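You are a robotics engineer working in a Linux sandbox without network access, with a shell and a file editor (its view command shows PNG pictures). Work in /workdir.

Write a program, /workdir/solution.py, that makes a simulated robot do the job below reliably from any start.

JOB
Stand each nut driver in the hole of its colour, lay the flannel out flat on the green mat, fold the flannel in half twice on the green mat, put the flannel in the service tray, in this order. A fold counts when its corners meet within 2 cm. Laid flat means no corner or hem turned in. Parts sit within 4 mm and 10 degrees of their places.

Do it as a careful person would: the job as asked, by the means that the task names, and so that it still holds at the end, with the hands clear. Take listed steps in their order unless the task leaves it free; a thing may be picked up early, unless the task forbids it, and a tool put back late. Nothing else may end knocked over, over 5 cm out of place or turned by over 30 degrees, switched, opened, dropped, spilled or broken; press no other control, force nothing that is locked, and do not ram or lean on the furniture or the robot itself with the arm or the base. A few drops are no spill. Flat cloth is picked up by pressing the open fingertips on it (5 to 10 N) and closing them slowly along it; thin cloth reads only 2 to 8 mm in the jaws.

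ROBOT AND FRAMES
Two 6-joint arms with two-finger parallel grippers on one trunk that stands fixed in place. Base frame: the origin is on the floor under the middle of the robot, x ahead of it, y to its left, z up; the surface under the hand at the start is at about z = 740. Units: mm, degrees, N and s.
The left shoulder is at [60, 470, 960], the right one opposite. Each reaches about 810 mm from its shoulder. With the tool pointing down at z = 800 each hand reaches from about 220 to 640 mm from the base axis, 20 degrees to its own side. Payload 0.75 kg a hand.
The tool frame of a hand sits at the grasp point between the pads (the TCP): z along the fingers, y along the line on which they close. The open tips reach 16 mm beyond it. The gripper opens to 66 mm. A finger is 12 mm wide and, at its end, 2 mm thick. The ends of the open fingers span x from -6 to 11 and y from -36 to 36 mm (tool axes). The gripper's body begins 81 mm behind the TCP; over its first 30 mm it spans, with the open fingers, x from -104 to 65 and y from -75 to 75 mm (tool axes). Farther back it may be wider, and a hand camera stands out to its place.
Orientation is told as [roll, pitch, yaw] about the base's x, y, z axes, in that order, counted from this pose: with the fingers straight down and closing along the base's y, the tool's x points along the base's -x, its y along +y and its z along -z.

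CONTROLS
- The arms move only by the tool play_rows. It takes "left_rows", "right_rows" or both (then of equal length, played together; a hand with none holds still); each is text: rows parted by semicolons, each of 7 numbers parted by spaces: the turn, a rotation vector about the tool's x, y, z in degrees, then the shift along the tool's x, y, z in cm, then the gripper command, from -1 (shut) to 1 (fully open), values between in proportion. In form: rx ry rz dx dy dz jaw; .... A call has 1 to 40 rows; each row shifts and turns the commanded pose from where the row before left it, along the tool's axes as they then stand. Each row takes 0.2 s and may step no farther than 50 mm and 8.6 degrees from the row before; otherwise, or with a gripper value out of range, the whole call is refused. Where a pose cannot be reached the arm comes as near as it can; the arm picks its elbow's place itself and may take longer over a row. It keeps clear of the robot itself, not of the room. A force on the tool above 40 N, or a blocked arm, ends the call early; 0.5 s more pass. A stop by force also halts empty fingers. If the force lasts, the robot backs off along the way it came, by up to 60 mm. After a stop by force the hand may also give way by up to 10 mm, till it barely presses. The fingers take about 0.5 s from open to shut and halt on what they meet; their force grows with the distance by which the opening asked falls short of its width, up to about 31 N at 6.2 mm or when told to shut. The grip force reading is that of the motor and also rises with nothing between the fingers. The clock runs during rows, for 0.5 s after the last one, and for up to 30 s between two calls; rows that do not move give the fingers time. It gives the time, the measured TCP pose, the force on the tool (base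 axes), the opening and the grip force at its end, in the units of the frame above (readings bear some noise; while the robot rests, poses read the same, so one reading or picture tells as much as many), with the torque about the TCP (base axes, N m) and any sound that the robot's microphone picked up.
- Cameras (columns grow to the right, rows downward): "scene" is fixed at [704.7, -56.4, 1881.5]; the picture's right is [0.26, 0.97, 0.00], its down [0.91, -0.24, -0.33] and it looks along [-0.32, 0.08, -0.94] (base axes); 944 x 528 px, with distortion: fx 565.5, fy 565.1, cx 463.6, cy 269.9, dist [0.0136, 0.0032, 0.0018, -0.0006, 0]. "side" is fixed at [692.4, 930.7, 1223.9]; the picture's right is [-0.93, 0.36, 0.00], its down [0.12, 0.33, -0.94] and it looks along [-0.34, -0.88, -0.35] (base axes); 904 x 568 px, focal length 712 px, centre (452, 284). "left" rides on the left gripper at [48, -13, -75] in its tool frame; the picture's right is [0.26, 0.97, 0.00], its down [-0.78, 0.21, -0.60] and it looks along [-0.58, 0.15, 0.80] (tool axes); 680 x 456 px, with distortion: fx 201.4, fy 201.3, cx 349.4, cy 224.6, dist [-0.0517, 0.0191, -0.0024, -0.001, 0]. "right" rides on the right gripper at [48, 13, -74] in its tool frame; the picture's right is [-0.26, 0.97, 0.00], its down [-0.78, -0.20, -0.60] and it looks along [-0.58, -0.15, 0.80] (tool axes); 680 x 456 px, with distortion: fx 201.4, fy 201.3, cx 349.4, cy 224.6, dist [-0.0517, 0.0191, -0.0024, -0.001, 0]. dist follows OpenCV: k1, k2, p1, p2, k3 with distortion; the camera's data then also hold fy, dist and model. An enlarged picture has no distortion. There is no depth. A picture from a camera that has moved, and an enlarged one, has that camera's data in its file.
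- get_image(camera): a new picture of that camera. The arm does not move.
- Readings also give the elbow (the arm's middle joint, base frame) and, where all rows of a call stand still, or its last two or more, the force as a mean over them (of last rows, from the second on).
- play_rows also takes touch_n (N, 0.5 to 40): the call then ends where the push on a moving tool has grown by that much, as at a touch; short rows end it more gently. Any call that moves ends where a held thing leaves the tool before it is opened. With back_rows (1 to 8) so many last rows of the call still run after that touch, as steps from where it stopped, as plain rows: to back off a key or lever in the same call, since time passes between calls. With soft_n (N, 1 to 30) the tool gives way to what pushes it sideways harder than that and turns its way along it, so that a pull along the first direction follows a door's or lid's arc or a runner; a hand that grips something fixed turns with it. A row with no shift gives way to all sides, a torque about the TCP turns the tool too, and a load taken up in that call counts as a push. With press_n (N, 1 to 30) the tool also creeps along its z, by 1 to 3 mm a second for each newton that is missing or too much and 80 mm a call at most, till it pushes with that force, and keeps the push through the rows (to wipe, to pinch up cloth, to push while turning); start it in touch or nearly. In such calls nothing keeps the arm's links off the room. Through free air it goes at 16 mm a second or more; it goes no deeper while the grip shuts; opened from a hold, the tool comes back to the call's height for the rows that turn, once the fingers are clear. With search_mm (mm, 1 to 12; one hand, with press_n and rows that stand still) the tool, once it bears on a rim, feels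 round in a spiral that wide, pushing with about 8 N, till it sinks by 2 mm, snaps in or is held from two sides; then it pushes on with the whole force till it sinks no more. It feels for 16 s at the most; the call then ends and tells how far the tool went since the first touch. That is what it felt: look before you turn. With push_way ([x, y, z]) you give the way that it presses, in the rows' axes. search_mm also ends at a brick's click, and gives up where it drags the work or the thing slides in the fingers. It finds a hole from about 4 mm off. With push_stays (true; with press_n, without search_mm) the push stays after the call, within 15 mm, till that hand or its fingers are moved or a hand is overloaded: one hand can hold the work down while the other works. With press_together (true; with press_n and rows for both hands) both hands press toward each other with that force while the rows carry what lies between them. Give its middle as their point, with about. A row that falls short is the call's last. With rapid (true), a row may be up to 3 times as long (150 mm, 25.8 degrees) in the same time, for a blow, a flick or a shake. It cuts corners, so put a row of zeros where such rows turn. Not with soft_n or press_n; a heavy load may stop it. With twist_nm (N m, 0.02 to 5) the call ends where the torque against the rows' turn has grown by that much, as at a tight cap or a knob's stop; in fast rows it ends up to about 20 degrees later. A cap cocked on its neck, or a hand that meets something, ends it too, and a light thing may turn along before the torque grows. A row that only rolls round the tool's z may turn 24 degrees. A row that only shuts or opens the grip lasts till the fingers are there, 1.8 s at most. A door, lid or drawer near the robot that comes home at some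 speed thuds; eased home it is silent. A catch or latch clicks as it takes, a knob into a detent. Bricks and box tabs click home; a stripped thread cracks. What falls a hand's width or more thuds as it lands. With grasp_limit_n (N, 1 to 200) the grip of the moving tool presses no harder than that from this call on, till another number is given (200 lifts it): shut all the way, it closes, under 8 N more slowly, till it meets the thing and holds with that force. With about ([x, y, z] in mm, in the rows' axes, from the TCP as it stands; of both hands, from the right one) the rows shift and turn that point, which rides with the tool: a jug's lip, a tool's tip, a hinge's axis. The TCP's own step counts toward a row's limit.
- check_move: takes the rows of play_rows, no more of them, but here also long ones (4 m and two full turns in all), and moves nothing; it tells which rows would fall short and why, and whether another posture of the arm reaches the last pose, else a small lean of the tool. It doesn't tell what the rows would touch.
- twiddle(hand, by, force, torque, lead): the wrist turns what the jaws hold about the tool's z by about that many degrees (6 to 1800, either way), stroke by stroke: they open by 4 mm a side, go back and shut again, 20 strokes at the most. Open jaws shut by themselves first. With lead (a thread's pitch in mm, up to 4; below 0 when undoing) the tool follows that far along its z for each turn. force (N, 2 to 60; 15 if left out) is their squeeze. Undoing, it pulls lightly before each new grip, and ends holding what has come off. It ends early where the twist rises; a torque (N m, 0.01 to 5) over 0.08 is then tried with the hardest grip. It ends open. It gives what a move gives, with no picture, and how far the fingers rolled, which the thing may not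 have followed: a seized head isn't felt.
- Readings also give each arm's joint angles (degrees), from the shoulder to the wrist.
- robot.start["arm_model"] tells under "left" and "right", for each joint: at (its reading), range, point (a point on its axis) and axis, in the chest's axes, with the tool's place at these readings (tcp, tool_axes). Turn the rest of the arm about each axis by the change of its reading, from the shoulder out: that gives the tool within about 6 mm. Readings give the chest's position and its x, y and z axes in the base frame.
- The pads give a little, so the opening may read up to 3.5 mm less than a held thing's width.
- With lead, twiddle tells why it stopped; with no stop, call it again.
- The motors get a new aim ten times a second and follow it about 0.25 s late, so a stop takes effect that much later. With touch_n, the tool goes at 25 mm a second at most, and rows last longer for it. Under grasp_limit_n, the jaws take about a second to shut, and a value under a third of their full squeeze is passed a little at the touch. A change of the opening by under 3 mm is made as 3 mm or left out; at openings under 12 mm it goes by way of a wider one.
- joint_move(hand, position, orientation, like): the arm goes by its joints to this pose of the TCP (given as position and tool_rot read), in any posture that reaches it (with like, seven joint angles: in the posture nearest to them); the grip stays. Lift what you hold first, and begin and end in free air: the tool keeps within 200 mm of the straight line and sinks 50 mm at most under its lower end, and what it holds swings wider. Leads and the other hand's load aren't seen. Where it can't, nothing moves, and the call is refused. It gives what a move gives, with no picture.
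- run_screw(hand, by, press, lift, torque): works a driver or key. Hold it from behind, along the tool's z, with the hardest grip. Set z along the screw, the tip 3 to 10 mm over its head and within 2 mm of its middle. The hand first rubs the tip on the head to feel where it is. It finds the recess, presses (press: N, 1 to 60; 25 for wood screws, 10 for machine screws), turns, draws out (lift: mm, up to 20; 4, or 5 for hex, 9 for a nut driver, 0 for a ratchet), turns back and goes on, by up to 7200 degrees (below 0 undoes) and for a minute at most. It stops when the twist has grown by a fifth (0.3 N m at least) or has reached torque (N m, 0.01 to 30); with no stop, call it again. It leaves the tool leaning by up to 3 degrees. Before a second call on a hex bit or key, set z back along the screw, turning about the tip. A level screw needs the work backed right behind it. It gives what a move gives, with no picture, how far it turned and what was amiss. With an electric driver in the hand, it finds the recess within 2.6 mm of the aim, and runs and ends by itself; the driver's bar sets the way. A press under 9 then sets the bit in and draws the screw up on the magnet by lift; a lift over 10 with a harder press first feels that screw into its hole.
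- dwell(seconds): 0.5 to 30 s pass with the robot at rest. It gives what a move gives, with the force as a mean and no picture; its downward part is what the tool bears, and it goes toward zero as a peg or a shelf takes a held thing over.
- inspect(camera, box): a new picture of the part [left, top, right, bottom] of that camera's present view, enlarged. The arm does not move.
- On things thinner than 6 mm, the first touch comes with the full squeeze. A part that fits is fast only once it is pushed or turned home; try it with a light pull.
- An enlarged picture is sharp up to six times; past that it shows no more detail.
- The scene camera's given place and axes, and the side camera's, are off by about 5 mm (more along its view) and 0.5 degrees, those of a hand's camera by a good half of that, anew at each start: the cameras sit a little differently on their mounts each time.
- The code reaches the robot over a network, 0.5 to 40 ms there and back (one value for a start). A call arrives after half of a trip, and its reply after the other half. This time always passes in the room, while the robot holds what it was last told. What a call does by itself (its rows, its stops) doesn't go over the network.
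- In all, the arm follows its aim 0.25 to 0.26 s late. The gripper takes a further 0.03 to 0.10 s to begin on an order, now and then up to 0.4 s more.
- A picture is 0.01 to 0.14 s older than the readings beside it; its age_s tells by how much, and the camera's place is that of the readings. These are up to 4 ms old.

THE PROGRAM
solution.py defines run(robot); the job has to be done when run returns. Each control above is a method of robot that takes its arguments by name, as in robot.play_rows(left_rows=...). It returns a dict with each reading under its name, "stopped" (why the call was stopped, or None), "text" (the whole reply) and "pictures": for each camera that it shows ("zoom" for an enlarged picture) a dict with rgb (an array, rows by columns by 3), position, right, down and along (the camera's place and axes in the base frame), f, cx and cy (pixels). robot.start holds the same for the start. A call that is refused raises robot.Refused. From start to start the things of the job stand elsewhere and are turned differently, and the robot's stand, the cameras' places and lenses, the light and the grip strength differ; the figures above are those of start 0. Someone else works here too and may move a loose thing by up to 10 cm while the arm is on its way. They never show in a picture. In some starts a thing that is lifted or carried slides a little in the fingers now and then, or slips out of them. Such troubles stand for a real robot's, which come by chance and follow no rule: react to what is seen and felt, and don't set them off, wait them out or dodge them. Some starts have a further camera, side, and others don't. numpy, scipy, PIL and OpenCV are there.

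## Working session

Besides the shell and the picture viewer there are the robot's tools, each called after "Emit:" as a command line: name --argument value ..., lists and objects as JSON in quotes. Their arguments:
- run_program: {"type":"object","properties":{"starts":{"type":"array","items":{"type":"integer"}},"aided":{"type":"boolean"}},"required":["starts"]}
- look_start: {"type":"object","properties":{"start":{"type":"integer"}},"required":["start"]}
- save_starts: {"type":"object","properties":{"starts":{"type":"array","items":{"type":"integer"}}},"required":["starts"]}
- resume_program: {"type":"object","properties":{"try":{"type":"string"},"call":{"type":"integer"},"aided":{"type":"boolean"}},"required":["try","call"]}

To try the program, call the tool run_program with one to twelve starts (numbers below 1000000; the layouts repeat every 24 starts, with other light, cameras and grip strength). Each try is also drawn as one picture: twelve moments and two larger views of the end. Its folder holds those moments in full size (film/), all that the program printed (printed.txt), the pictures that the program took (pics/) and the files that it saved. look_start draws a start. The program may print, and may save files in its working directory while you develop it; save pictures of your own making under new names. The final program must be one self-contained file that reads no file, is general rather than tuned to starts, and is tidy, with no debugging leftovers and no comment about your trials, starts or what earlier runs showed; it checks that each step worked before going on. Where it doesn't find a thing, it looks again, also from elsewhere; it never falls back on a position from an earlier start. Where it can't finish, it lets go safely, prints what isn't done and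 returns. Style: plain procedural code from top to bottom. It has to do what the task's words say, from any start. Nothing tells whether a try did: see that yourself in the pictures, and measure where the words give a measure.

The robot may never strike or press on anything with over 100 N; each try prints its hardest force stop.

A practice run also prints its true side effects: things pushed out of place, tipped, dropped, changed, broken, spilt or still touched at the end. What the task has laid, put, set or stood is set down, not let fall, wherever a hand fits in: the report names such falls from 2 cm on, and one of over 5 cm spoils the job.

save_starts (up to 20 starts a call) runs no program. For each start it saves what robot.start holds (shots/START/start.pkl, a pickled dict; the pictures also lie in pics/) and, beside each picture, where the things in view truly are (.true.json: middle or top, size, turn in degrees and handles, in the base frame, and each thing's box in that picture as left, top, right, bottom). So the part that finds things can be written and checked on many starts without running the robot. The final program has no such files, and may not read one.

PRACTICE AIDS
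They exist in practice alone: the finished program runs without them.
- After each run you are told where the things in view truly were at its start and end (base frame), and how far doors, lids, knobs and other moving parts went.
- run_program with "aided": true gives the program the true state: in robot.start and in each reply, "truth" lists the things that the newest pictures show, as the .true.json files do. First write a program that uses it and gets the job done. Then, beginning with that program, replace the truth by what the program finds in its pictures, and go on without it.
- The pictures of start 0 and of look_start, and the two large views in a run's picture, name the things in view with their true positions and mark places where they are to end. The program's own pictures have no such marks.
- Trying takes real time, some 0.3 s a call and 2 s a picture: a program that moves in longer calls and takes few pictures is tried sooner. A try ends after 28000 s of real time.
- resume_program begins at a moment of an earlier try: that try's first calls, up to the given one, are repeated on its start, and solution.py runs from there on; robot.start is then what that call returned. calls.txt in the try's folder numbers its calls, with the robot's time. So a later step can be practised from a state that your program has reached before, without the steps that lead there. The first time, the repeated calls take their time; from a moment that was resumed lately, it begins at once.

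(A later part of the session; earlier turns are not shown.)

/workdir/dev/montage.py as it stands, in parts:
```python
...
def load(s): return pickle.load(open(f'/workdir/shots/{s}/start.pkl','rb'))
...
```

```bash
cd /workdir; cat src/y_dev.py; cat dev/build.py; cat dev/nt.sh dev/sl.sh dev/pick.py dev/res.py
```

```text
#DEVFILE
np.set_printoptions(precision=1, suppress=True, linewidth=250)
T0 = time.time(); S.debug = None; S.size = 0
def log(*a):
    with open("log.txt", "a") as f: print(*a, file=f)
def report(hands, n, options, stopped):
    r = S.last
    log("[%4.0f %6.1f] n%d" % (time.time() - T0, r["t"], n), {k: v for k, v in options.items() if k != "push_way"} or "",
        *["| %s %s e%s q%s F%s w%.1f g%.0f" % (h[0], now_at(h)[0], now_at(h)[0] - aimed_at(h)[0], S.reading[h].round().astype(int), np.round(r[h + "_ft_force"]).astype(int), width(h), r[h + "_grasp_force"]) for h in hands], stopped or "")
    if stopped or "search_mm" in options: log("      TEXT", " ".join(l for l in r["text"].split("\n") if not l.startswith(("left_", "right_", "chest", "t:")))[:500])
def save_state(name):
    pickle.dump({k: v for k, v in vars(S).items() if k not in ("robot",)}, open(name + ".pkl", "wb"))
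    log("STATE", name, "t", S.last["t"])
def load_state(robot, path):
    S.grip = {}; vars(S).update(pickle.load(open(path, "rb"))); S.robot = robot
def keep(name, obj): pickle.dump(obj, open(name + ".pkl", "wb"))
def show(name, rgb): cv2.imwrite(name + ".jpg", np.clip(rgb, 0, 255).astype(np.uint8)[..., ::-1])


def record(name, camera):
    S.count = getattr(S, "count", 0) + 1
    c = dict(camera); c["rgb"] = cv2.imencode(".jpg", camera["rgb"][..., ::-1], [cv2.IMWRITE_JPEG_QUALITY, 96])[1]
    keep("c%03d_%s" % (S.count, name), dict(camera=c, truth=getattr(S, "truth", None), tray=S.tray, mat=getattr(S, "mat", None), holes=S.holes,
         tool={h: now_at(h, TCP) for h in HANDS}, held=getattr(S, "held", None), t=S.last["t"]))
    log("   pic c%03d_%s" % (S.count, name))




def describe(cloth):
    t = [o for o in (S.truth or []) if o["name"] == "flannel" and "own_corners" in o]
    if t: log("TRUTH", np.array(t[0]["own_corners"]).astype(int).tolist(), {k: v for k, v in t[0].items() if k in ("lies_open", "top_z", "foot_top_z", "folds")})
    if cloth is None: return log("no cloth")
    log("cloth share %.2f" % cloth.share, [(*c.place.round().astype(int).tolist(), int(c.angle), round(float(c.likeness), 2)) for c in cloth.corners])
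    im = cloth.view.copy(); cell = lambda p: tuple(int(round(v)) for v in ((np.asarray(p)[:2] - cloth.origin) / CLOTH_CELL)[::-1])
    for p in cloth.outline[::2]: cv2.circle(im, cell(p), 0, (255, 0, 255), -1)
    for c in cloth.corners:
        cv2.circle(im, cell(c.place), 4, (255, 255, 255), 1)
        if c.likeness > 0.3: cv2.line(im, cell(c.place), cell(c.place + 40 * c.likeness * direction(c.long)), (0, 255, 255), 2)
    for k, p in enumerate(t[0]["own_corners"] if t else []): cv2.putText(im, str(k), tuple(np.add(cell(p), (-4, 4)).tolist()), 0, 0.45, (0, 0, 255), 2)
    show("v%03d" % S.count, im)
def snap(name="side"):
    try: r = S.robot.get_image(camera=name)
    except Exception as e: name = "scene"; r = S.robot.get_image(camera=name)
    show("s%03d_%.0f_%s" % (S.count, S.last["t"], name), r["pictures"][name]["rgb"])
    t = [o for o in (r.get("truth") or []) if o["name"] == "flannel" and "own_corners" in o]
    if t and 0: log("HANG", (max(now_at(h)[0][2] for h in HANDS if S.opening[h] == 0) - np.array(t[0]["own_corners"])[:, 2]).astype(int) if min(S.opening.values()) == 0 else "")
def true_corners():
    return np.array([o for o in S.truth if o["name"] == "flannel" and "own_corners" in o][0]["own_corners"], float)
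def take_over(robot, path):
    load_state(robot, path); note(robot.start); S.goal = dict(S.reading)
    for h in HANDS:
        S.command[h] = read_pose(robot.start, h); S.opening[h] = 0.0 if width(h) < 12 else FULLY_OPEN; S.adrift[h] = True; S.lead[h] = np.zeros(6); anchor(h)
def variant(first):
    import os
    k = max(int(n[:3]) for n in os.listdir('/workdir/runs') if n[:3].isdigit()); log("VARIANT", os.getcwd(), k, k - first)
    return k - first
def tell(tag):
    take_close_up("scene", mat_corners(70)); c = true_corners(); d = c[:, None] - c
    log("TRUTH", tag, c.astype(int).tolist(), "3d %.0f xy %.0f" % (length(d).max(), length(d[..., :2]).max()), [o["top_z"] for o in S.truth if o["name"] == "flannel"])
def zsnap(points):
    r = S.robot.get_image(camera="side")["pictures"]["side"]; p = project(r, points); c = p.mean(0); h = np.abs(p - c).max()
    z = S.robot.inspect(camera="side", box=[int(c[0] - h), int(c[1] - h * .6), int(c[0] + h), int(c[1] + h * .6)])
    show("h%03d_%.0f" % (S.count, S.last["t"]), z["pictures"]["zoom"]["rgb"])
def truth_now():
    S.truth = S.robot.get_image(camera="scene")["truth"]; return true_corners()
def tipsnap(hands=HANDS, half=45):
    for hand in hands:
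        p, a = now_at(hand); cam = take_close_up(hand, p + np.array([[0, -half, -half], [0, half, -half], [0, half, half * .6], [0, -half, half * .6]]) @ a.T); show("h%03d_%s" % (S.count, hand), cam["rgb"])
    c = truth_now(); log("TIPS", *[(c[np.argmin(length(c - now_at(h)[0] + [0, 0, -3]))] - now_at(h)[0]).astype(int) for h in hands], [width(h) for h in hands])
def topsnap(centre, half=115, z=748):
    cam = take_close_up("scene", square_round(centre, half, z)); show("h%03d_top" % S.count, top_view(cam, centre[:2], half, z, 0.4)[0]); log("TOP", S.count, centre, true_corners().astype(int).tolist())
def pairs(tag):
    c = true_corners(); d = c[:, None] - c; o = np.argsort(length(d[0])); p = [(0, o[1]), tuple(o[2:])]
    log("PAIRS", tag, *["3d %.0f xy %.0f" % (length(c[a] - c[b]), length((c[a] - c[b])[:2])) for a, b in p])
def fling_test(variants, span, side):
    near = home_corner()[0] + FLAP; station = lambda x, height: abreast(from_frame(S.mat, [x, side]), span, height)
    far = farthest_left(HANG + 10, side); c = truth_now(); free = np.argsort(c[:, 2])[:2]; free = free[np.argsort(-c[free, 1])]
    rel = lambda: (truth_now()[free] - [S.mat[0] + far, 0, 740])[:, [0, 2]].ravel().astype(int)
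    log("FLING far", far, "near", near, "side", side, "span", span)
    for clear, course in variants:
        glide([station(far - 100, HANG + 50), station(far, HANG + clear)]); set_opening(HANDS, 0.0, 6); hang = rel()
        ahead = at_height(direction(S.mat[2]), 0)
        carry({hand: [line(hand, S.goal[hand], aimed_at(hand)[0] - back * ahead - drop * UP)[-1] for back, drop in course] for hand in HANDS})
        touch = rel(); snap(); glide([station(near + 150, 160)], step=18); describe(cloth_on_table())
        log("FLING", clear, course, "hang", hang, "touch", touch, "laid", rel(), "hand", (now_at("left")[0] - [S.mat[0] + far, 0, 740]).astype(int))
def rel_corners(tag, way):
    c = truth_now(); a = direction(way); o = np.argsort(c[:, 2]); d = c[:, None] - c
    log("CORNERS", tag, "along", ((c[:, :2] - c[0, :2]) @ a).astype(int), "aside", ((c[:, :2] - c[0, :2]) @ across(a)).astype(int), "z", (c[:, 2] - 740).astype(int), "at", c[0, :2].astype(int), "3d %.0f xy %.0f" % (length(d).max(), length(d[..., :2]).max()))
def scoop_test(e0=27, press=3.0, deep=24, pin=85, e1=48):
    packet = look_at_cloth(); fold, way = last_fold(packet); ahead = direction(way); rel_corners("before", way)
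    spot = fold - pin * ahead; q = reaching("right", above_mat(spot, 2), 0, 24)
    travel("right", line("right", q, above_mat(spot, 40))[-1], 0.0, 800); settle(["right"], 2.5); move("right", above_mat(spot, -2), step=8)
    options = [(side, q) for side in (1, -1) for q in postures("left", above_mat(fold + 10 * ahead, 20), tool_axes(way + 180, 90 - e0) @ about_z(90 * side), np.array([2.5, 0, 16]), 2)]
    log("options", [(s, q.astype(int)) for s, q in options]); side, q = min(options, key=lambda o: np.abs(o[1][3:]).sum())
    axes = lambda e: tool_axes(way + 180, 90 - e) @ about_z(90 * side); low = -np.sign(axes(e0)[2, 1]); toe = lambda w: np.array([2.5, low * (w / 2 + 2), 16])
    q = solve_near("left", above_mat(fold + 10 * ahead, 22), axes(e0), q, toe(66)); travel("left", q, 66.0, 860); settle(["left"], 1.5, toe(66))
    move("left", above_mat(fold + 10 * ahead, 2), axes(e0), toe(66), step=6)
    follow({"left": [S.goal["left"]] * 3 + line("left", S.goal["left"], above_mat(fold - deep * ahead, 2), axes(e0), toe(66), step=4) + [None] * 0}, press_n=press, push_way=list(axes(e0).T @ -UP))
    log("TOE", now_at("left", toe(66))[0] - above_mat(fold, 0)); rel_corners("scooped", way); p, a = now_at("left", toe(66))
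    show("h%03d_in" % S.count, take_close_up("left", p + np.array([[x, y, z] for x in (-40, 40) for y in (-40, 40) for z in (0, 40)]))["rgb"])
    start = p; path = [S.goal["left"]]; ws = np.linspace(66, 0, 9)[1:]
    for k, w in enumerate(ws): path.append(solve_near("left", start + (k + 1) * 0.8 * UP, axes(e0 + (e1 - e0) * (k + 1) / 8), path[-1], toe(w)))
    follow({"left": path[1:] + path[-1:] * 3}, np.r_[ws, 0, 0, 0]); rel_corners("shut", way)
    show("h%03d_shut" % S.count, take_close_up("left", p + np.array([[x, y, z] for x in (-40, 40) for y in (-40, 40) for z in (0, 40)]))["rgb"])
    draw_off({"right": 60 * UP}, 12); draw_off({"left": 45 * UP + at_height(40 * ahead, 0)}, 10); rel_corners("lifted", way); zsnap(square_round(fold - 40 * ahead, 130, 770))
    log("W", width("left"))
def fold_pinch_test(inset=7, opening=38.0, press=7.0, drag=True, aside=0):
    packet = look_at_cloth(middle=from_frame(S.mat, [0, 200])); fold, way = last_fold(packet); ahead = direction(way); rel_corners("before", way)
    plan = low_pose("left", [fold - inset * ahead + aside * across(ahead)], facing("left", fold, way)); log("PLAN", plan.lean, plan.yaw, plan.spot)
    hover([plan], packet, opening, 25.0); move("left", above_mat(plan.spot, 6), plan.axes, step=7); tipsnap(["left"], 60)
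    close_on_cloth([plan], {"left": [S.goal["left"]] * 10}, opening * np.r_[1, 1, np.linspace(1, 0, 7), 0], 3); rel_corners("held", way); tipsnap(["left"], 60); zsnap(square_round(fold - 40 * ahead, 130, 770))
    if drag:
        lane = np.mean(TRAY_INSIDE, 0)[0] - 4; way, first = S.tray[2] + 90, to_frame(S.tray, fold)[1]
        lead_edge([fold + 10 * direction(way)], way, 50, 20, hands=["left"])
        for y, height in ((min(first + 90, 20), 54), (30, 54), (75, 30)):
            lead_edge([from_frame(S.tray, [lane, y])], way, height, 20, hands=["left"]); rel_corners("drag", way); zsnap(square_round(from_frame(S.tray, [lane, y - 80]), 150, 770))
    leave_edge(["left"]); rel_corners("left", way); park(HANDS, tray_corners()); topsnap(from_frame(S.tray, [-140, 0]), 170)
def nose_test(course, pin=None, press=7.0, gap=6, stops=(), side=True):
    """course: (advance of the outer toe past the nose, opening, tilt) per row"""
    packet = look_at_cloth(middle=from_frame(S.mat, [0, 200])); fold, way = last_fold(packet); ahead = direction(way); rel_corners("before", way)
    if pin:
        spot = fold - pin * ahead; q = reaching("right", above_mat(spot, 2), 0, 32)
        travel("right", line("right", q, above_mat(spot, 40))[-1], 0.0, 800); settle(["right"], 2.5); move("right", above_mat(spot, -2), step=8)
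    yaw = facing("left", fold, way + 90); base = low_pose("left", [fold, fold - 60 * ahead], yaw, way + 180, course[0][2]); axes = lambda tilt: tipped(tool_axes(yaw, base.lean), way + 180, tilt)
    sign = np.sign(axes(0)[:2, 1] @ ahead); toe = lambda w: np.array([5, sign * w / 2, 16]); log("PLAN", base.lean, yaw, sign)
    a, w, t = course[0]; q = solve_near("left", above_mat(fold - a * ahead, 35), axes(t), base.posture, toe(w)); travel("left", q, w, 860); settle(["left"], 1.5, toe(w))
    move("left", above_mat(fold - a * ahead, 2), axes(t), toe(w), step=6)
    path = [S.goal["left"]]
    for a, w, t in course: path.append(solve_near("left", above_mat(fold - a * ahead, 2), axes(t), path[-1], toe(w)))
    path, ws, cuts = path[1:], [c[1] for c in course], [0, *stops, len(course)]
    for i, j in zip(cuts, cuts[1:]):
        follow({"left": path[i:j]}, ws[i:j], press_n=press, push_way=list(axes(course[j - 1][2]).T @ -UP)); w = width("left")
        log("TOES", *[np.r_[(fold - now_at("left", toe(s * w))[0][:2]) @ ahead, now_at("left", toe(s * w))[0][2] - 740] for s in (1, -1)], "w", w); rel_corners("stage", way); tipsnap(["left"], 60)
    if pin: draw_off({"right": 60 * UP}, 12)
    draw_off({"left": 38 * UP}, 9); anchor("left"); log("HELD", width("left"), S.last["left_grasp_force"])
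    lead_edge([fold + 10 * ahead], way, 50, 20, hands=["left"]); lead_edge([fold + 60 * ahead], way, 54, 20, hands=["left"]); rel_corners("drag", way); zsnap(square_round(fold, 130, 770))

def nose_test2(course, after, press=8.0, stops=()):
    """course: (advance of the outer toe past the nose, opening, tilt) per row; after: (advance, opening, tilt, height)"""
    packet = look_at_cloth(middle=from_frame(S.mat, [0, 200])); fold, way = last_fold(packet); ahead = direction(way); rel_corners("before", way)
    yaw = facing("left", fold, way + 90); base = low_pose("left", [fold, fold - (course[0][0] + course[0][1]) * ahead], yaw, way + 180, course[0][2]); axes = lambda tilt: tipped(tool_axes(yaw, base.lean * np.clip((45 - tilt) / 30, 0, 1)), way + 180, tilt)
    sign = np.sign(axes(0)[:2, 1] @ ahead); toe = lambda w: np.array([5, sign * w / 2, 16]); log("PLAN", base.lean, yaw, sign)
    a, w, t = course[0]; q = solve_near("left", above_mat(fold - a * ahead, 35), axes(t), base.posture, toe(w)); travel("left", q, w, 860); settle(["left"], 1.5, toe(w))
    move("left", above_mat(fold - a * ahead, 2), axes(t), toe(w), step=6)
    def stage(rows, **options):
        path = [S.goal["left"]]
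        for a, w, t, h in rows: path.append(solve_near("left", above_mat(fold - a * ahead, h), axes(t), path[-1], toe(w)))
        follow({"left": path[1:]}, [r[1] for r in rows], **options); w = width("left")
        log("TOES", *[np.r_[(fold - now_at("left", toe(s * w))[0][:2]) @ ahead, now_at("left", toe(s * w))[0][2] - 740] for s in (1, -1)], "w", w, "room", headroom("left", S.reading["left"], ground=720)); rel_corners("stage", way); tipsnap(["left"], 60)
    stage([(*c, 2) for c in course], press_n=press, push_way=list(axes(course[-1][2]).T @ -UP))
    for rows in after: stage(rows); zsnap(square_round(fold - 40 * ahead, 110, 770))
    anchor("left"); log("HELD", width("left"), S.last["left_grasp_force"])
    move("left", above_mat(fold + 50 * ahead, 58), step=14); rel_corners("drag", way); zsnap(square_round(fold, 130, 770))
def ramp(a, b, n): return [tuple(r) for r in np.linspace(a, b, n + 1)[1:]]
def saw_test(e=48, pin=110, deep=42, swing=24, strokes=6, w=46.0, press=2.0):
    packet = look_at_cloth(middle=from_frame(S.mat, [0, 200])); fold, way = last_fold(packet); ahead = direction(way); rel_corners("before", way)
    spot = fold - pin * ahead; plan = low_pose("right", [spot], way, least=32); q = plan.posture
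    travel("right", line("right", q, above_mat(spot, 40))[-1], 66.0, 800); settle(["right"], 2.5); move("right", above_mat(spot, -2), step=8)
    options = [(side, q) for side in (1, -1) for q in postures("left", above_mat(fold + 10 * ahead, 20), tool_axes(way + 180, 90 - e) @ about_z(90 * side), np.array([2.5, 0, 16]), 2)]
    log("PLAN", [(s, q.astype(int)) for s, q in options]); side, q = min(options, key=lambda o: np.abs(o[1][3:]).sum())
    axes = tool_axes(way + 180, 90 - e) @ about_z(90 * side); low = -np.sign(axes[2, 1]); toe = lambda w: np.array([2.5, low * (w / 2 + 2), 16])
    q = solve_near("left", above_mat(fold + 8 * ahead, 30), axes, q, toe(w)); travel("left", q, w, 860); settle(["left"], 1.5, toe(w))
    move("left", above_mat(fold + 8 * ahead, 1), axes, toe(w), step=6)
    def show_stage():
        p = now_at("left", toe(width("left")))[0]; log("TOES", (fold - p[:2]) @ ahead, (fold - p[:2]) @ across(ahead), p[2] - 740, "w", width("left"), "room", headroom("left", S.reading["left"], ground=720)); rel_corners("stage", way); tipsnap(["left"], 60)
    path = [S.goal["left"]]
    for k in range(1, strokes + 1):
        path += line("left", path[-1], above_mat(fold + (8 - (deep + 8) * k / strokes) * ahead + swing * (-1) ** k * (k < strokes) * across(ahead), 0), axes, toe(w), step=12)
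    follow({"left": path[:len(path) // 2]}); show_stage(); follow({"left": path[len(path) // 2:]}); show_stage(); zsnap(square_round(fold - 40 * ahead, 110, 770))
    move("left", above_mat(fold - (deep - 4) * ahead, 22), axes, toe(w), step=6); show_stage()
    ws = np.r_[np.linspace(w, 12, 6), 0, 0, 0, 0]; path = [S.goal["left"]]
    for k, each in enumerate(ws): path.append(solve_near("left", above_mat(fold - (deep - 6) * ahead, 22 + min(k, 6) * 2), axes, path[-1], toe(max(each, 5))))
    follow({"left": path[1:]}, ws); show_stage(); draw_off({"right": 60 * UP}, 12); log("HELD", width("left"), S.last["left_grasp_force"])
    move("left", above_mat(fold + 50 * ahead, 58), step=14); rel_corners("drag", way); zsnap(square_round(fold, 130, 770))
    move("left", above_mat(fold + 70 * ahead, 58), tipped(axes, way + 180, e - 90), step=14); rel_corners("upright", way)
def bite_test(e=50, bite=9, w0=30.0, extra=0):
    packet = look_at_cloth(middle=from_frame(S.mat, [0, 200])); fold, way = last_fold(packet); ahead = direction(way); rel_corners("before", way)
    options = [(side, q) for side in (1, -1) for q in postures("left", above_mat(fold + 10 * ahead, 20), tool_axes(way + 180, 90 - e) @ about_z(90 * side), np.array([2.5, 0, 16]), 2)]
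    side, q = min(options, key=lambda o: np.abs(o[1][3:]).sum())
    axes = tool_axes(way + 180, 90 - e) @ about_z(90 * side); low = -np.sign(axes[2, 1]); toe = lambda w: np.array([2.5, low * (w / 2 + 1), 16]); adv = lambda w: bite - w * np.sin(np.radians(e))
    q = solve_near("left", above_mat(fold - adv(w0) * ahead, 30), axes, q, toe(w0)); travel("left", q, w0, 860); settle(["left"], 1.5, toe(w0))
    move("left", above_mat(fold - adv(w0) * ahead, 1), axes, toe(w0), step=6)
    def show_stage():
        p = now_at("left", toe(width("left")))[0]; log("TOES", (fold - p[:2]) @ ahead, (fold - p[:2]) @ across(ahead), p[2] - 740, "w", width("left"), "room", headroom("left", S.reading["left"], ground=720)); rel_corners("stage", way); tipsnap(["left"], 45)
    show_stage()
    def stage(ws):
        path = [S.goal["left"]]
        for each in ws: path.append(solve_near("left", above_mat(fold - (adv(each) + extra * (1 - each / w0)) * ahead, 0), axes, path[-1], toe(each)))
        follow({"left": path[1:]}, ws); show_stage()
    stage(np.linspace(w0, 14, 5)); stage([9, 0, 0, 0, 0]); log("HELD", width("left"), S.last["left_grasp_force"])
    move("left", above_mat(fold - 5 * ahead, 40), step=8); show_stage()
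    move("left", above_mat(fold + 70 * ahead, 58), step=14); rel_corners("drag", way); zsnap(square_round(fold, 130, 770))
    move("left", above_mat(fold + 230 * ahead, 58), step=14); rel_corners("drag", way); zsnap(square_round(fold + 150 * ahead, 150, 770))
import glob,sys,re
# build.py [main.py] -> dev build ; build.py final -> final build
final=len(sys.argv)>1 and sys.argv[1]=='final'
main='/workdir/src/z_run.py' if final or len(sys.argv)<2 else sys.argv[1]
out=''
for f in sorted(glob.glob('/workdir/src/[a-y]_*.py'))+[main]:
    t=open(f).read()
    if final:
        if t.startswith('#DEVFILE'): continue
        t=''.join(l for l in t.splitlines(True) if not l.rstrip().endswith('# DEV'))
    out+=t
out=out.rstrip()+'\n'
compile(out,'solution.py','exec'); open('/workdir/solution.py','w').write(out); print(len(out.splitlines()),'lines')
#!/bin/bash
cd /workdir; r=$(ls runs | grep -a '^[0-9]' | sort | tail -1); grep -a "CORNERS\|FOLD AT\|^slide\|PLAN\|TOES\|HELD\|Error\|passed its\|short$" runs/$r/log.txt | cut -c1-160; PATS="${PATS:-h*.jpg}" python3 dev/pick.py ${1:-5} ${2:-380} ${r/start/}:0-999
#!/bin/bash
# sl.sh RUNNO starts... : short spreading log
r=$1; shift
for s in "$@"; do echo "== $s"; awk '/STATE stood/{f=1} f' /workdir/runs/${r}_start$s/log.txt | grep -a "^DO\|^MISHAP\|^SPAN\|HELD.*False\|^slide\|STATE round\|STATE f\|^flat.*share \(0.9\|1\)\|short$\|passed its\|^TRUTH fold\|^MOVED\|Error\|^Mishap\|^Trouble" | sed 's/STATE round\([0-9]*\) t \([0-9]*\).*/#\1@\2/; s/^DO //; s/\(SPAN [0-9]*\).*/\1/; s/^\[ *[0-9]* *\([0-9]*\).*fell short/short@\1/; s/^\[ *[0-9]* *\([0-9]*\).*passed its.*/FORCE@\1/; s/^ *TEXT.*//; s/array//; s/  */ /g' | cut -c1-110 | tr '\n' ';'; echo; done
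# pick.py cols w RUN_start:lo-hi ... : all saved pictures with counts in these ranges
exec(open('/workdir/dev/lib.py').read())
cols,w=int(sys.argv[1]),int(sys.argv[2]); ims=[]; box=eval(os.environ.get('BOX','None'))
for a in sys.argv[3:]:
    r,rng=a.split(':'); lo,hi=map(int,rng.split('-')); d='/workdir/runs/%s_start%s/'%tuple(r.split('_'))
    fs=sorted([f for p in os.environ.get('PATS','s*_*.jpg v*.jpg h*.jpg').split() for f in glob.glob(d+p) if lo<=int(os.path.basename(f)[1:4])<=hi],key=lambda f:(int(os.path.basename(f)[1:4]),os.path.basename(f)[0]!='v',f))
    for f in fs:
        i=cv2.imread(f)[...,::-1]; n=os.path.basename(f)
        i=i[65:-65,65:-50] if n[0]=='v' else i if n[0]=='h' else i[box[1]:box[3],box[0]:box[2]] if box else i[:450,180:700]
        ims.append((i,r[4:]+' '+n[:8]))
montage([i for i,_ in ims],cols,w,labels=[l for _,l in ims])
#!/usr/bin/env python3
# res.py RUN STATE -> call number
import sys,re,pickle
run,st=sys.argv[1:3]
t=[l.split()[-1] for l in open(f'/workdir/runs/{run}/log.txt') if l.startswith('STATE '+st+' ')][-1]
print(t,[l.split()[0] for l in open(f'/workdir/runs/{run}/calls.txt') if re.match(r'\d+ '+re.escape(t)+' s',l)])
```

```bash
cd /workdir; cat src/g_standing.py
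```

```text
def look_for_drivers():
    """Look from above for all drivers that don't stand yet."""
    park(HANDS, tray_corners(60))
    camera = take_close_up("scene", tray_corners(30))
    S.lying = {colour: find_driver(camera, colour, from_frame(S.tray, [-130, 0]), 190)
               for colour in COLOURS if colour not in S.standing}
    log("lying", {c: d and np.r_[d.middle, d.heading] for c, d in S.lying.items()})  # DEV


def search_driver(colour):
    """Look for a lying driver in the tray and round it, from above and then with the hands."""
    look_for_drivers()
    driver = S.lying[colour]
    for x, y in ((0, 0), (0, -1), (1, 0), (0, 1), (1, -1), (1, 1)):
        centre = from_frame(S.tray, [-130 + 220 * x, 220 * y])
        driver = driver or find_driver(take_close_up("scene", square_round(centre, 220, TABLE_Z)), colour, centre, 150)
    for x, y in ((-170, 0), (-170, -90), (-170, 90), (-80, 0), (-80, -90), (-80, 90), (-130, -230), (80, 0)):
        centre = from_frame(S.tray, [x, y])
        hand = min(HANDS, key=lambda hand: distance_from(hand, centre))
        options = postures(hand, at_height(centre, 900), tool_axes(bearing(hand, centre), -5), margin=2)
        if options and not driver:
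            park([other_hand(hand)], mat_corners())
            travel(hand, max(options, key=lambda q: q[4]), FULLY_OPEN)
            driver = find_driver(take_picture(hand), colour, centre, 110)
    return driver


def pick_up_driver(colour):
    """Grip a driver by its handle and lift it; returns the grip, or None."""
    driver = S.lying.get(colour)
    for _ in range(4):
        driver = driver or search_driver(colour)
        grip = driver and plan_grip(driver, colour)
        if not grip:
            return None
        hand, axes = grip.hand, tool_axes(driver.heading + grip.roll, grip.lean)
        park([other_hand(hand)], mat_corners())
        above = grip_place(driver) + 65 * UP + at_height(20 * unit(axes[:2, 0]), 0)
        travel(hand, line(hand, grip.posture, above, point=grip.point)[-1], FULLY_OPEN, 835)
        camera = take_picture(hand)
        expected, driver = driver, find_driver(camera, colour, driver.middle, 40)
        log("look", colour, expected, driver and np.r_[driver.middle - expected.middle, driver.heading])  # DEV
        if driver and length(driver.middle - expected.middle) < 12 and abs(wrap(driver.heading - expected.heading)) < 10:
            break
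    else:
        return None
    S.lying[colour] = None
    place, axes = grip_place(driver), tool_axes(driver.heading + grip.roll, grip.lean)
    move(hand, place + 28 * UP, axes, grip.point, 12, 38.0)
    settle([hand], 2.0, grip.point)
    move(hand, place, axes, grip.point, 5, touch_n=14)
    if now_at(hand, grip.point)[0][2] < place[2] + 7:
        set_opening([hand], 0.0, 1)
        set_opening([hand], 0.0, 2)
    place, axes = now_at(hand, TCP)
    grip.way = axes.T @ at_height(direction(driver.heading), 0)
    grip.tip = axes.T @ (driver.middle - place) + (DRIVER_LENGTH - HANDLE_LENGTH / 2) * grip.way
    grip.way[1] = grip.tip[1] = 0.0
    S.held = dict(vars(grip), colour=colour)  # DEV
    if not holds_driver(hand):
        set_opening([hand], 38.0)
    move(hand, aimed_at(hand)[0] + 50 * UP, step=15)
    anchor(hand)
    return grip if holds_driver(hand) else None


def holds_driver(hand):
    return 16 < width(hand) < 27


def carry_driver(grip, end):
    """Swing a held driver to a posture; returns whether it is there and still held."""
    load = [grip.tip, grip.tip - DRIVER_LENGTH * grip.way]
    for _ in range(3):
        stopped = follow({grip.hand: swing(grip.hand, S.goal[grip.hand], end, load, 12, 30)})
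        if not stopped or not holds_driver(grip.hand):
            break
        move(grip.hand, aimed_at(grip.hand)[0] + 30 * UP, step=15)
        anchor(grip.hand)
    return not stopped and holds_driver(grip.hand)


def lay_driver(colour, grip):
    """Set a held driver down in the tray, to be gripped afresh."""
    hand, low = grip.hand, laying_posture(grip, free_slot(colour))
    low = grip.posture if low is None else low
    place, axes = tool_pose(hand, low, grip.point)
    if carry_driver(grip, line(hand, low, place + 55 * UP, point=grip.point)[-1]):
        move(hand, place + 25 * UP, axes, grip.point, 10)
        move(hand, place + 2 * UP, axes, grip.point, 5, touch_n=14)
    set_opening([hand], 38.0)
    move(hand, aimed_at(hand)[0] + 50 * UP, step=15)


def lower_onto(hand, place, axes, tip):
    """Come down to a place with every joint from the same side each time, so that misses repeat."""
    high = line(hand, S.goal[hand], place + 11 * UP, axes, tip, 12)
    end = solve_near(hand, place, axes, high[-1], tip)
    back = high[-1] - end
    back = np.where(back < -0.05, -1, 1) * np.maximum(np.abs(back), 0.35)
    return follow({hand: high + [end + share * back for share in (1, 1, 0.7, 0.4, 0.15, 0)]})


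def enter_hole(grip, hole, axes):
    """Bring the socket over a hole by sight and try it; returns whether it went in."""
    hand, aim, tries = grip.hand, hole.copy(), 0
    for look in range(10):
        lower_onto(hand, at_height(aim, RAIL_Z + 4), axes, grip.tip)
        camera = take_close_up(hand, square_round(hole, 26, RAIL_Z))
        seen = holds_driver(hand) and find_socket(camera, hole)
        if not seen:
            return False
        ray = unit(at_height(seen[1], RAIL_Z) - camera["position"])
        miss = seen[0] - meet_level(camera["position"], ray, now_at(hand, grip.tip)[0][2])[:2]
        log("socket", "hole", seen[0] - hole, "miss", miss, "tip", now_at(hand, grip.tip)[0] - at_height(hole, RAIL_Z), S.size)  # DEV
        if length(miss) > 0.8 + 0.1 * look:
            aim = aim + 0.85 * miss
            if length(aim - hole) > 13:
                return False
            continue
        move(hand, at_height(aim, RAIL_Z - 13), axes, grip.tip, 4)
        height = now_at(hand, grip.tip)[0][2] - RAIL_Z
        log("tried", height, now_at(hand, grip.tip)[0] - aimed_at(hand, grip.tip)[0])  # DEV
        if height < -9.5:
            return True
        take_close_up(hand, square_round(hole, 26, RAIL_Z))  # DEV
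        grip.tip, tries = grip.tip + 0.6 * (height + 1) * grip.way, tries + 1
        if tries == 3:
            break
    return False


def stand_driver(colour, grip):
    """Stand a held driver in its hole and let go; returns whether it was let go in the hole."""
    hand, hole = grip.hand, S.holes[colour]
    plan = plan_standing(hand, hole, grip.tip, grip.way, S.goal[hand])
    if plan is None:
        return False
    axes, before = tool_pose(hand, plan[1])[1], at_height(hole - 50 * direction(S.tray[2]), RAIL_Z + 35)
    if not carry_driver(grip, line(hand, plan[1], before, axes, grip.tip)[-1]):
        return False
    move(hand, at_height(hole, RAIL_Z + 22), axes, grip.tip, 12)
    if enter_hole(grip, hole, axes):
        move(hand, at_height(aimed_at(hand, grip.tip)[0], RAIL_Z - HOLE_DEPTH + 3), axes, grip.tip, 6)
        tip = now_at(hand, grip.tip)[0]
        log("deep", tip - at_height(hole, RAIL_Z), tip - aimed_at(hand, grip.tip)[0])  # DEV
        take_close_up(hand, square_round(hole, 30, RAIL_Z))  # DEV
        if tip[2] < RAIL_Z - HOLE_DEPTH + 14 and length(tip - aimed_at(hand, grip.tip)[0]) < 11:
            set_opening([hand], 40.0)
            move(hand, aimed_at(hand)[0] - 55 * axes[:, 2], step=15)
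            S.standing.add(colour)
            return True
    move(hand, at_height(aimed_at(hand, grip.tip)[0], RAIL_Z + 30), axes, grip.tip, 8)
    anchor(hand)
    move(hand, before, axes, grip.tip, 12)
    return False


def stand_drivers():
    look_for_drivers()
    for _ in range(5):
        for colour in COLOURS:
            grip = colour not in S.standing and pick_up_driver(colour)
            if grip and not (grip.stands and stand_driver(colour, grip)):
                log("FAILED", colour, width(grip.hand))  # DEV
                if holds_driver(grip.hand):
                    lay_driver(colour, grip)
                look_for_drivers()
        if len(S.standing) == len(COLOURS):
            return
```

```bash
cd /workdir; grep -ah "^TRUTH" runs/079_start1/log.txt runs/073_start1/log.txt | cut -c1-220 | tail -24; grep -ah "^striped" runs/08[0-9]_start1/log.txt | head -20; python3 - <<'E'
import pickle,glob
f=sorted(glob.glob('/workdir/runs/079_start1/c*_scenez.pkl'))[-1]
d=pickle.load(open(f,'rb'))
print([o for o in d['truth'] if o['name']=='flannel'])
E
```

```text
TRUTH fold188 [[525, 35, 741], [512, 22, 762], [526, 31, 750], [524, 37, 749]] 3d 28 xy 19 [762.0]
TRUTH [[525, 35, 741], [512, 22, 762], [526, 31, 750], [524, 37, 749]] {'top_z': 762.0, 'lies_open': 0.26}
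TRUTH [[511, -177, 741], [496, -164, 762], [506, -177, 750], [513, -176, 749]] {'top_z': 762.0, 'lies_open': 0.27}
TRUTH [[514, 108, 764], [508, 149, 781], [511, 132, 767], [516, 128, 768]] {'top_z': 797.0, 'lies_open': 0.26}
TRUTH end [[514, 108, 764], [508, 149, 781], [511, 132, 767], [516, 128, 768]] 3d 45 xy 41 [797.0]
TRUTH [[639, -384, 747], [652, 10, 741], [322, 26, 741], [313, -364, 741]] {'top_z': 752.0, 'lies_open': 1.0}
TRUTH [[516, -388, 747], [531, 2, 741], [282, 14, 883], [275, -358, 880]] {'top_z': 896.0, 'lies_open': 0.77}
TRUTH [[466, -393, 749], [485, -3, 741], [282, 13, 945], [275, -358, 940]] {'top_z': 955.0, 'lies_open': 0.64}
TRUTH [[466, -393, 747], [485, -3, 741], [321, -2, 882], [287, -375, 869]] {'top_z': 885.0, 'lies_open': 0.56}
TRUTH [[466, -393, 747], [485, -3, 741], [369, -5, 847], [340, -378, 835]] {'top_z': 850.0, 'lies_open': 0.52}
TRUTH [[467, -393, 747], [485, -3, 741], [450, -4, 761], [421, -383, 764]] {'top_z': 777.0, 'lies_open': 0.5}
TRUTH released [[471, -394, 741], [491, -4, 741], [488, -7, 743], [468, -389, 757]] 3d 391 xy 391 [757.0]
TRUTH [[481, -391, 741], [485, 4, 741], [487, -1, 745], [480, -386, 755]] {'top_z': 756.0, 'lies_open': 0.52}
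TRUTH fold161 [[481, -391, 741], [485, 4, 741], [487, -1, 745], [480, -386, 755]] 3d 395 xy 395 [756.0]
TRUTH [[715, -67, 741], [359, 42, 741], [357, 43, 744], [710, -67, 756]] {'top_z': 763.0, 'lies_open': 0.5}
TRUTH [[575, 5, 741], [274, 27, 904], [277, 33, 910], [570, 5, 755]] {'top_z': 920.0, 'lies_open': 0.37}
TRUTH [[518, 23, 741], [273, 27, 965], [277, 33, 971], [513, 22, 755]] {'top_z': 982.0, 'lies_open': 0.3}
TRUTH [[508, 26, 741], [273, 27, 977], [277, 33, 984], [503, 25, 755]] {'top_z': 994.0, 'lies_open': 0.29}
TRUTH [[504, 27, 741], [296, 39, 899], [300, 44, 906], [499, 26, 755]] {'top_z': 916.0, 'lies_open': 0.28}
TRUTH [[504, 27, 741], [370, 32, 834], [373, 37, 841], [499, 26, 755]] {'top_z': 851.0, 'lies_open': 0.28}
TRUTH [[505, 28, 741], [450, 23, 762], [454, 28, 770], [501, 26, 755]] {'top_z': 775.0, 'lies_open': 0.26}
TRUTH released [[522, 30, 741], [507, 23, 762], [522, 26, 749], [518, 33, 748]] 3d 27 xy 17 [775.0]
TRUTH [[523, 32, 741], [511, 27, 756], [523, 28, 748], [519, 34, 748]] {'top_z': 757.0, 'lies_open': 0.26}
TRUTH fold191 [[523, 32, 741], [511, 27, 756], [523, 28, 748], [519, 34, 748]] 3d 20 xy 13 [757.0]
striped [0.6 9.9 0.9 0. ]
striped [0.6 9.9 0.7 0. ]
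striped [0.6 9.9 0.9 0. ]
striped [0.6 9.9 0.9 0. ]
striped [ 0.6 10.   0.9  0. ]
striped [ 0.6 10.   0.9  0. ]
striped [ 0.6 10.   0.9  0. ]
striped [ 0.6 10.   0.9  0. ]
striped [ 0.   0.7 10.   0.7]
striped [ 0.8  0.   0.7 10. ]
striped [ 1.1 10.   1.1 10. ]
striped [1.  9.9 0.7 0. ]
striped [ 0.7  0.   0.6 10. ]
striped [ 1.4 10.   1.3 10. ]
striped [ 0.6 10.   2.   0. ]
striped [ 0.6  0.   0.6 10. ]
striped [ 0.7  0.   0.6 10. ]
striped [ 1.3 10.   1.3 10. ]
striped [ 1.   0.   1.4 10. ]
striped [ 1.6 10.   1.1 10. ]
[{'name': 'flannel', 'centre': [439.0, 224.0, 769.0], 'corners': [[352.0, 130.0, 763.0], [514.0, 108.0, 764.0], [518.0, 313.0, 776.0], [364.0, 322.0, 777.0]], 'top_z': 797.0, 'own_corners': [[514.0, 108.0, 764.0], [508.0, 149.0, 781.0], [511.0, 132.0, 767.0], [516.0, 128.0, 768.0]], 'lies_open': 0.26}]
```

```bash
cd /workdir; cat src/f_drivers.py; sed -n 1,60p src/c_landmarks.py
```

```text
# ---------------------------------------------------------------- the nut drivers

HANDLE_LENGTH, DRIVER_LENGTH, AXIS_HEIGHT = 76.0, 126.0, 10.3
GRIP_TO_TIP, HOLE_RADIUS, HOLE_DEPTH = 98.0, 6.5, 48.0
# The hue of each handle, its tolerance and the least strength of the colour.
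HUES = {"red": (-4, 24, 0.5), "orange": (-50, 20, 0.56), "yellow": (-86, 17, 0.5),
        "green": (-138, 30, 0.28), "blue": (122, 35, 0.28)}


def appearance(rgb):
    """Tint with a little of the brightness, so that shadows count less than colours."""
    return np.concatenate([tint(rgb), 0.4 * np.log(rgb.mean(-1, keepdims=True) + 8)], -1)


def looks_like(look, ground, colour):
    strength = length(look[..., :2])
    if colour == "black":
        darker = ground[..., 2] - look[..., 2]
        return (strength < 0.18 + 0.8 * np.clip(darker, 0, 0.3)) & (darker > 0.08) & (ground[..., 2] > 1.6)
    hue, tolerance, least = HUES[colour]
    return ((np.abs(wrap(np.degrees(np.arctan2(look[..., 1], look[..., 0])) - hue)) < tolerance)
            & (strength > least) & ((look - ground)[..., :2] @ direction(hue) > 0.18) & (look[..., 2] > 1.6))


def ground_at(xy):
    return TRAY_FLOOR_Z if within(S.tray, TRAY_INSIDE, xy) else TABLE_Z


def handle_guesses(camera, colour, centre, half, z):
    """Where a bar of a handle's size and colour stands out: a list of (score, place, heading)."""
    view, places, _ = top_view(camera, centre, half + 50, z, 2.0)
    look, size, guesses = appearance(view), view.shape[:2], []
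    for angle in np.arange(0.0, 180.0, 10.0):
        turn = cv2.getRotationMatrix2D(((size[0] - 1) / 2,) * 2, -angle, 1.0)
        level = cv2.warpAffine(look, turn, size, borderMode=cv2.BORDER_REPLICATE)
        strip, patch = cv2.blur(level, (1, 27)), cv2.blur(level, (9, 3))
        facets = [np.roll(strip, 4 * side, 1) for side in (1, -1)]
        flanks = [np.roll(strip, 9 * side, 1) for side in (1, -1)]
        contrasts = [length(facet - flank) for facet, flank in zip(facets, flanks)]
        contrasts += [1.5 * length(np.roll(patch, 16 * end, 0) - np.roll(patch, 23 * end, 0)) for end in (1, -1)]
        score = (np.min(contrasts, 0) + 0.2 * np.mean(contrasts, 0)) * looks_like(sum(facets) / 2, sum(flanks) / 2, colour)
        for _ in range(4):
            i, j = np.unravel_index(score.argmax(), size)
            offset = about_z(angle)[:2, :2] @ (2.0 * np.array([i, j]) - size[0] + 1)
            guesses.append((score[i, j], centre[:2] + offset, angle))
            score[max(i - 20, 0):i + 21, max(j - 8, 0):j + 9] = 0
    kept = []
    for guess in sorted(guesses, key=lambda guess: -guess[0]):
        if guess[0] > 0.1 and all(length(guess[1] - other[1]) > 25 for other in kept):
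            kept.append(guess)
    return kept


def handle_edge(camera, starts, way, steps, z):
    """How far from these points a handle ends, coming from outside along the steps."""
    points = at_height(starts[:, None] + steps[:, None] * way, z)
    profile = appearance(sample(camera["rgb"].astype(np.float32), project(camera, points)).mean(0))
    change = length(profile - profile[:5].mean(0))
    k = max(1, np.argmax(change > 0.5 * change.max()))
    return np.interp(0.5 * change.max(), change[k - 1:k + 1], steps[k - 1:k + 1])


def find_driver(camera, colour, centre, half):
    """A lying driver: the middle of its handle and the heading of its shaft, or None."""
    z = ground_at(centre) + AXIS_HEIGHT
    found = []
    for score, middle, angle in handle_guesses(camera, colour, np.asarray(centre, float), half, z):
        for _ in range(3):
            way = direction(angle)
            sides = np.array([[handle_edge(camera, middle + (end * np.arange(6.0, 24, 2))[:, None] * way,
                                           side * across(way), np.arange(22, 3, -0.5), z) for side in (1, -1)]
                              for end in (1, -1)])
            ends = [handle_edge(camera, middle + np.array([[-8], [-7], [7], [8]]) * across(way), end * way,
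                                np.arange(53, 24, -0.5), z) for end in (1, -1)]
            aside = (sides[:, 0] - sides[:, 1]) / 2
            middle = middle + aside.mean() * across(way) + (ends[0] - ends[1]) / 2 * way
            angle += np.degrees((aside[0] - aside[1]) / 28)
        # Seen at a slant, the thickness of a handle adds to each of its ends.
        offset, height = (middle - camera["position"][:2]) @ way, camera["position"][2] - z
        excess = 6.0 * np.abs(offset + np.array([40, -40])) / height
        middle, ends = middle - (excess[0] - excess[1]) / 2 * way, ends - excess
        shafts = [shaft_contrast(camera, middle, angle + turn, z) for turn in (0, 180)]
        facets, flanks = (appearance(lengthwise(camera, middle, angle, np.arange(-26.0, 18, 2), np.array(lanes), z)).mean((0, 1))
                          for lanes in ([-9.0, -7.5, 7.5, 9.0], [-19.0, 19.0]))
        if S.debug: S.debug(colour, middle, angle, sides.sum(1), sum(ends), aside, shafts, facets, flanks)  # DEV
        if (16 < sides.sum(1).min() and 20.5 < sides.sum(1).max() < 30 and np.ptp(sides.sum(1)) < 6.5 and 68 < sum(ends) < 84
                and np.abs(aside).max() < 1.0 and max(shafts) > 0.1 and looks_like(facets, flanks, colour)):
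            level = ground_at(middle) + AXIS_HEIGHT
            middle = meet_level(camera["position"], unit(at_height(middle, z) - camera["position"]), level)
            score *= min(max(shafts) - min(shafts), 0.2) * (3 if level > TRAY_FLOOR_Z + AXIS_HEIGHT - 1 else 1)
            found.append(SimpleNamespace(score=score, middle=middle,
                                         heading=wrap(angle if shafts[0] > shafts[1] else angle + 180)))
    return max(found, key=lambda driver: driver.score, default=None)


def lengthwise(camera, middle, angle, along, aside, z):
    """The colours on a grid that lies along a heading."""
    way = direction(angle)
    points = at_height(middle + along[:, None, None] * way + aside[:, None] * across(way), z)
    return sample(camera["rgb"].astype(np.float32), project(camera, points))


def shaft_contrast(camera, middle, angle, z):
    """How much a thin grey rod stands out from the ground beyond this end of a handle."""
    strip = appearance(lengthwise(camera, middle, angle, np.arange(50.0, 82, 2), np.arange(-10.0, 11), z))
    rod = strip[:, 6:15]
    stands_out = np.minimum(length(rod - strip[:, :2].mean(1, keepdims=True)),
                            length(rod - strip[:, -2:].mean(1, keepdims=True)))
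    return np.percentile((stands_out * (length(rod[..., :2]) < 0.45)).max(1), 30)


def find_socket(camera, hole):
    """From the dark crescent of a hole: its middle, and where the socket's end is seen on the rail."""
    cell = 0.2
    view, places, _ = top_view(camera, hole, 22, RAIL_Z, cell)
    level, radius = np.log(view @ [0.15, 0.35, 0.5] + 5), length(places - hole)
    ring, darkest = np.median(level[(radius > 9) & (radius < 14)]), np.percentile(level[radius < 9], 1)
    if ring - darkest < 0.4:
        return None
    dark = np.clip(0.5 + 4 * (0.42 - (level - darkest) / (ring - darkest)), 0, 1).astype(np.float32)
    grid = np.stack(np.mgrid[-70:71, -70:71], -1) * cell
    rim = length(grid) - HOLE_RADIUS
    kernel = np.where(rim < 0, 1.0, -1.5) * (np.abs(rim) < 1.0)
    middle = places.reshape(-1, 2)[(cv2.filter2D(dark, -1, kernel) * (radius < 6)).argmax()]
    covered = ((1 - 2 * dark) * (length(places - middle) < HOLE_RADIUS - 0.3)).astype(np.float32)
    slant = (middle - camera["position"][:2]) / (camera["position"][2] - RAIL_Z)
    up_shaft = grid @ slant / (slant @ slant)
    best = (4.0, middle + 11 * unit(slant))
    for size in np.arange(3.9, 5.7, 0.25):
        shape = ((length(grid - up_shaft.clip(0, 14)[..., None] * slant) < size)
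                 | (length(grid - up_shaft.clip(0)[..., None] * slant) < 3.3))
        score = cv2.filter2D(covered, -1, shape.astype(np.float32), borderType=cv2.BORDER_CONSTANT) * cell ** 2
        if score.max() > best[0]:
            best = (score.max(), places.reshape(-1, 2)[score.argmax()])
            S.size = size  # DEV
    return middle, best[1]


def grip_geometry(lean):
    """For fingers that touch the ground at this lean: the gripped point and the shaft's way, in the tool."""
    way = np.array([-np.cos(np.radians(lean)), 0, np.sin(np.radians(lean))])
    down = np.array([way[2], 0, -way[0]])
    return np.array([5.0 + np.clip(lean / 6, -4, 4), 0, 16.0]) - (AXIS_HEIGHT - 1.0) * down - 4.0 * way, way


def upright_axes(way, yaw):
    """The tool's axes that hold a shaft straight down, with the fingers pointing toward the yaw."""
    lean = np.degrees(np.arctan2(-way[0], way[2]))
    return tool_axes(yaw, lean) @ about_z(180)


def posture_cost(q):
    near_end = np.maximum(0, 12 - np.minimum(q - JOINT_LOW, JOINT_HIGH - q))
    return near_end.sum() + max(0, 16 - abs(q[4]))


def plan_standing(hand, hole, tip, way, start):
    """The best posture with the shaft's tip just over a hole: (cost, posture), or None."""
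    plans = []
    for turn in range(-30, 31, 5):
        axes = upright_axes(way, S.tray[2] + turn)
        before = at_height(hole - 50 * direction(S.tray[2]), RAIL_Z + 35)
        for q in postures(hand, at_height(hole, RAIL_Z + 12), axes, tip, 2):
            ends = [p for place in (before, at_height(hole, TRAY_FLOOR_Z))
                    for p in postures(hand, place, axes, tip, 2) if np.abs(p - q).max() < 60]
            if len(ends) == 2:
                cost = max(posture_cost(p) for p in ends + [q]) + 0.15 * abs(turn)
                plans.append((cost + 0.02 * np.abs(q - start)[3:].sum(), q))
    return min(plans, key=lambda plan: plan[0], default=None)


def grip_place(driver):
    return driver.middle + at_height(direction(driver.heading), 0) * (DRIVER_LENGTH - GRIP_TO_TIP - HANDLE_LENGTH / 2)


def free_slot(colour):
    """Where in the tray a driver can lie, pointing at the rail, well away from the others."""
    slots = from_frame(S.tray, [[-166, y] for y in range(-115, 116, 23)])
    others = [driver.middle[:2] + along * direction(driver.heading) for name, driver in S.lying.items()
              if driver and name != colour for along in (-30, 10, 50, 85)]
    room = [min([length(other - slot - along * direction(S.tray[2])) for other in others for along in (-30, 10, 50, 85)]
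                + [70.0]) - 0.02 * length(slot - S.tray[:2]) for slot in slots]
    return SimpleNamespace(middle=at_height(slots[np.argmax(room)], TRAY_FLOOR_Z + AXIS_HEIGHT), heading=S.tray[2])


def grips(driver, leans, rolls):
    """The ways in which the hands can grip a lying driver."""
    for hand in HANDS:
        for lean in leans:
            for roll in rolls:
                point, way = grip_geometry(lean)
                axes = tool_axes(driver.heading + roll, lean)
                for q in postures(hand, grip_place(driver), axes, point, 1):
                    yield SimpleNamespace(hand=hand, lean=lean, roll=roll, point=point, posture=q,
                                          way=way * (-1 if roll else 1),
                                          cost=0.5 * posture_cost(q) + 0.02 * distance_from(hand, driver.middle))


def plan_grip(driver, colour):
    """The best grip for standing a driver in its hole or, failing that, for laying it handier."""
    plans = []
    for grip in grips(driver, (26, 22, 30, 34, 18), [0]):
        standing = plan_standing(grip.hand, S.holes[colour], grip.point + GRIP_TO_TIP * grip.way, grip.way, grip.posture)
        if standing:
            grip.cost, grip.stands = grip.cost + standing[0] + 0.4 * abs(grip.lean - 26), True
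            plans.append(grip)
    for grip in () if plans else grips(driver, (0, 15, -15, 30, -30, 42), [0, 180]):
        if laying_posture(grip, free_slot(colour)) is not None:
            grip.cost, grip.stands = grip.cost + 0.1 * abs(grip.lean), False
            plans.append(grip)
    return min(plans, key=lambda grip: grip.cost, default=None)


def laying_posture(grip, slot):
    for turn in (0, 20, -20, 45, -45):
        options = postures(grip.hand, grip_place(slot), tool_axes(slot.heading + grip.roll + turn, grip.lean), grip.point)
        if options:
            return nearest_posture(grip.hand, options)
    return None


# ---------------------------------------------------------------- the mat and the holes

COLOURS = {"black": (65, 65, 65), "blue": (80, 115, 205), "green": (80, 155, 90),
           "yellow": (215, 195, 90), "orange": (230, 145, 95), "red": (195, 60, 70)}
MAT_SIDES = np.array([[1.0, 0.0], [0.0, 1.0], [-1.0, 0.0], [0.0, -1.0]])


def is_green(rgb):
    shade = tint(rgb)
    return (shade[..., 0] < -0.12) & (shade[..., 1] < -0.05) & (rgb[..., 1] > 30)


def mat_outline(picture):
    """Pixels where the green of the mat meets the bare table, and the outward way at each."""
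    image = picture["rgb"].astype(np.float32)
    green = is_green(cv2.GaussianBlur(image, (0, 0), 1.0)).astype(np.uint8)
    green = cv2.morphologyEx(green, cv2.MORPH_OPEN, np.ones((7, 7), np.uint8))
    contours = [c[::5, 0] for c in cv2.findContours(green, cv2.RETR_EXTERNAL, cv2.CHAIN_APPROX_NONE)[0]
                if cv2.contourArea(c) > 1200]
    if not contours:
        return np.zeros((0, 2)), np.zeros((0, 2))
    pixels = np.vstack(contours).astype(float)
    slope = np.gradient(cv2.GaussianBlur(green.astype(np.float32), (0, 0), 3.0))
    outward = -unit(sample(np.dstack(slope[::-1]), pixels))
    steps = np.arange(-4.0, 4.1, 0.5)
    for _ in range(2):
        profile = sample(image, pixels[:, None] + steps[:, None] * outward[:, None])
        inner, outer = profile[:, :3].mean(1), profile[:, -3:].mean(1)
        rise = outer[:, 0] - inner[:, 0]
        share = (profile[..., 0] - inner[:, :1]) / np.maximum(rise, 1.0)[:, None]
        pixels = pixels + np.clip(4.25 - 0.5 * share.sum(1), -3, 3)[:, None] * outward
    shade = tint(outer)
    good = (is_green(inner) & (rise > 30) & (outer[:, 1] > inner[:, 1])
            & (shade[:, 0] > -0.05) & (shade[:, 0] < 0.4) & (shade[:, 1] > -0.62))
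    return pixels[good], outward[good]


def find_mat(camera):
    """The mat's frame (x, y, yaw), with its short side along the frame's x."""
    pixels, outward = mat_outline(camera)
    if len(pixels) < 40:
        return None
    places, ways = outline_on_table(camera, pixels, outward)
    near = (length(places) < 1300) & (places[:, 0] > 0)
    places, ways = places[near], ways[near]
    yaw = np.degrees(np.angle(np.sum((ways[:, 0] + 1j * ways[:, 1]) ** 4))) / 4
    best = (0, None)
    for turn in (yaw, wrap(yaw + 90, 180)):
        local, normal = to_frame(np.array([0, 0, turn]), places), to_frame(np.array([0, 0, turn]), ways)
        middle, votes = np.zeros(2), 0
        for i in (0, 1):
            side = np.abs(normal[:, i]) > 0.9
            guesses = local[side, i] - np.sign(normal[side, i]) * MAT_HALF[i]
            if len(guesses) == 0:
                return None
            support = (np.abs(guesses[:, None] - guesses) < 12).sum(1)
            middle[i] = np.median(guesses[np.abs(guesses - guesses[support.argmax()]) < 12])
            votes += support.max()
        if votes > best[0]:
            best = (votes, np.r_[about_z(turn)[:2, :2] @ middle, turn])
```

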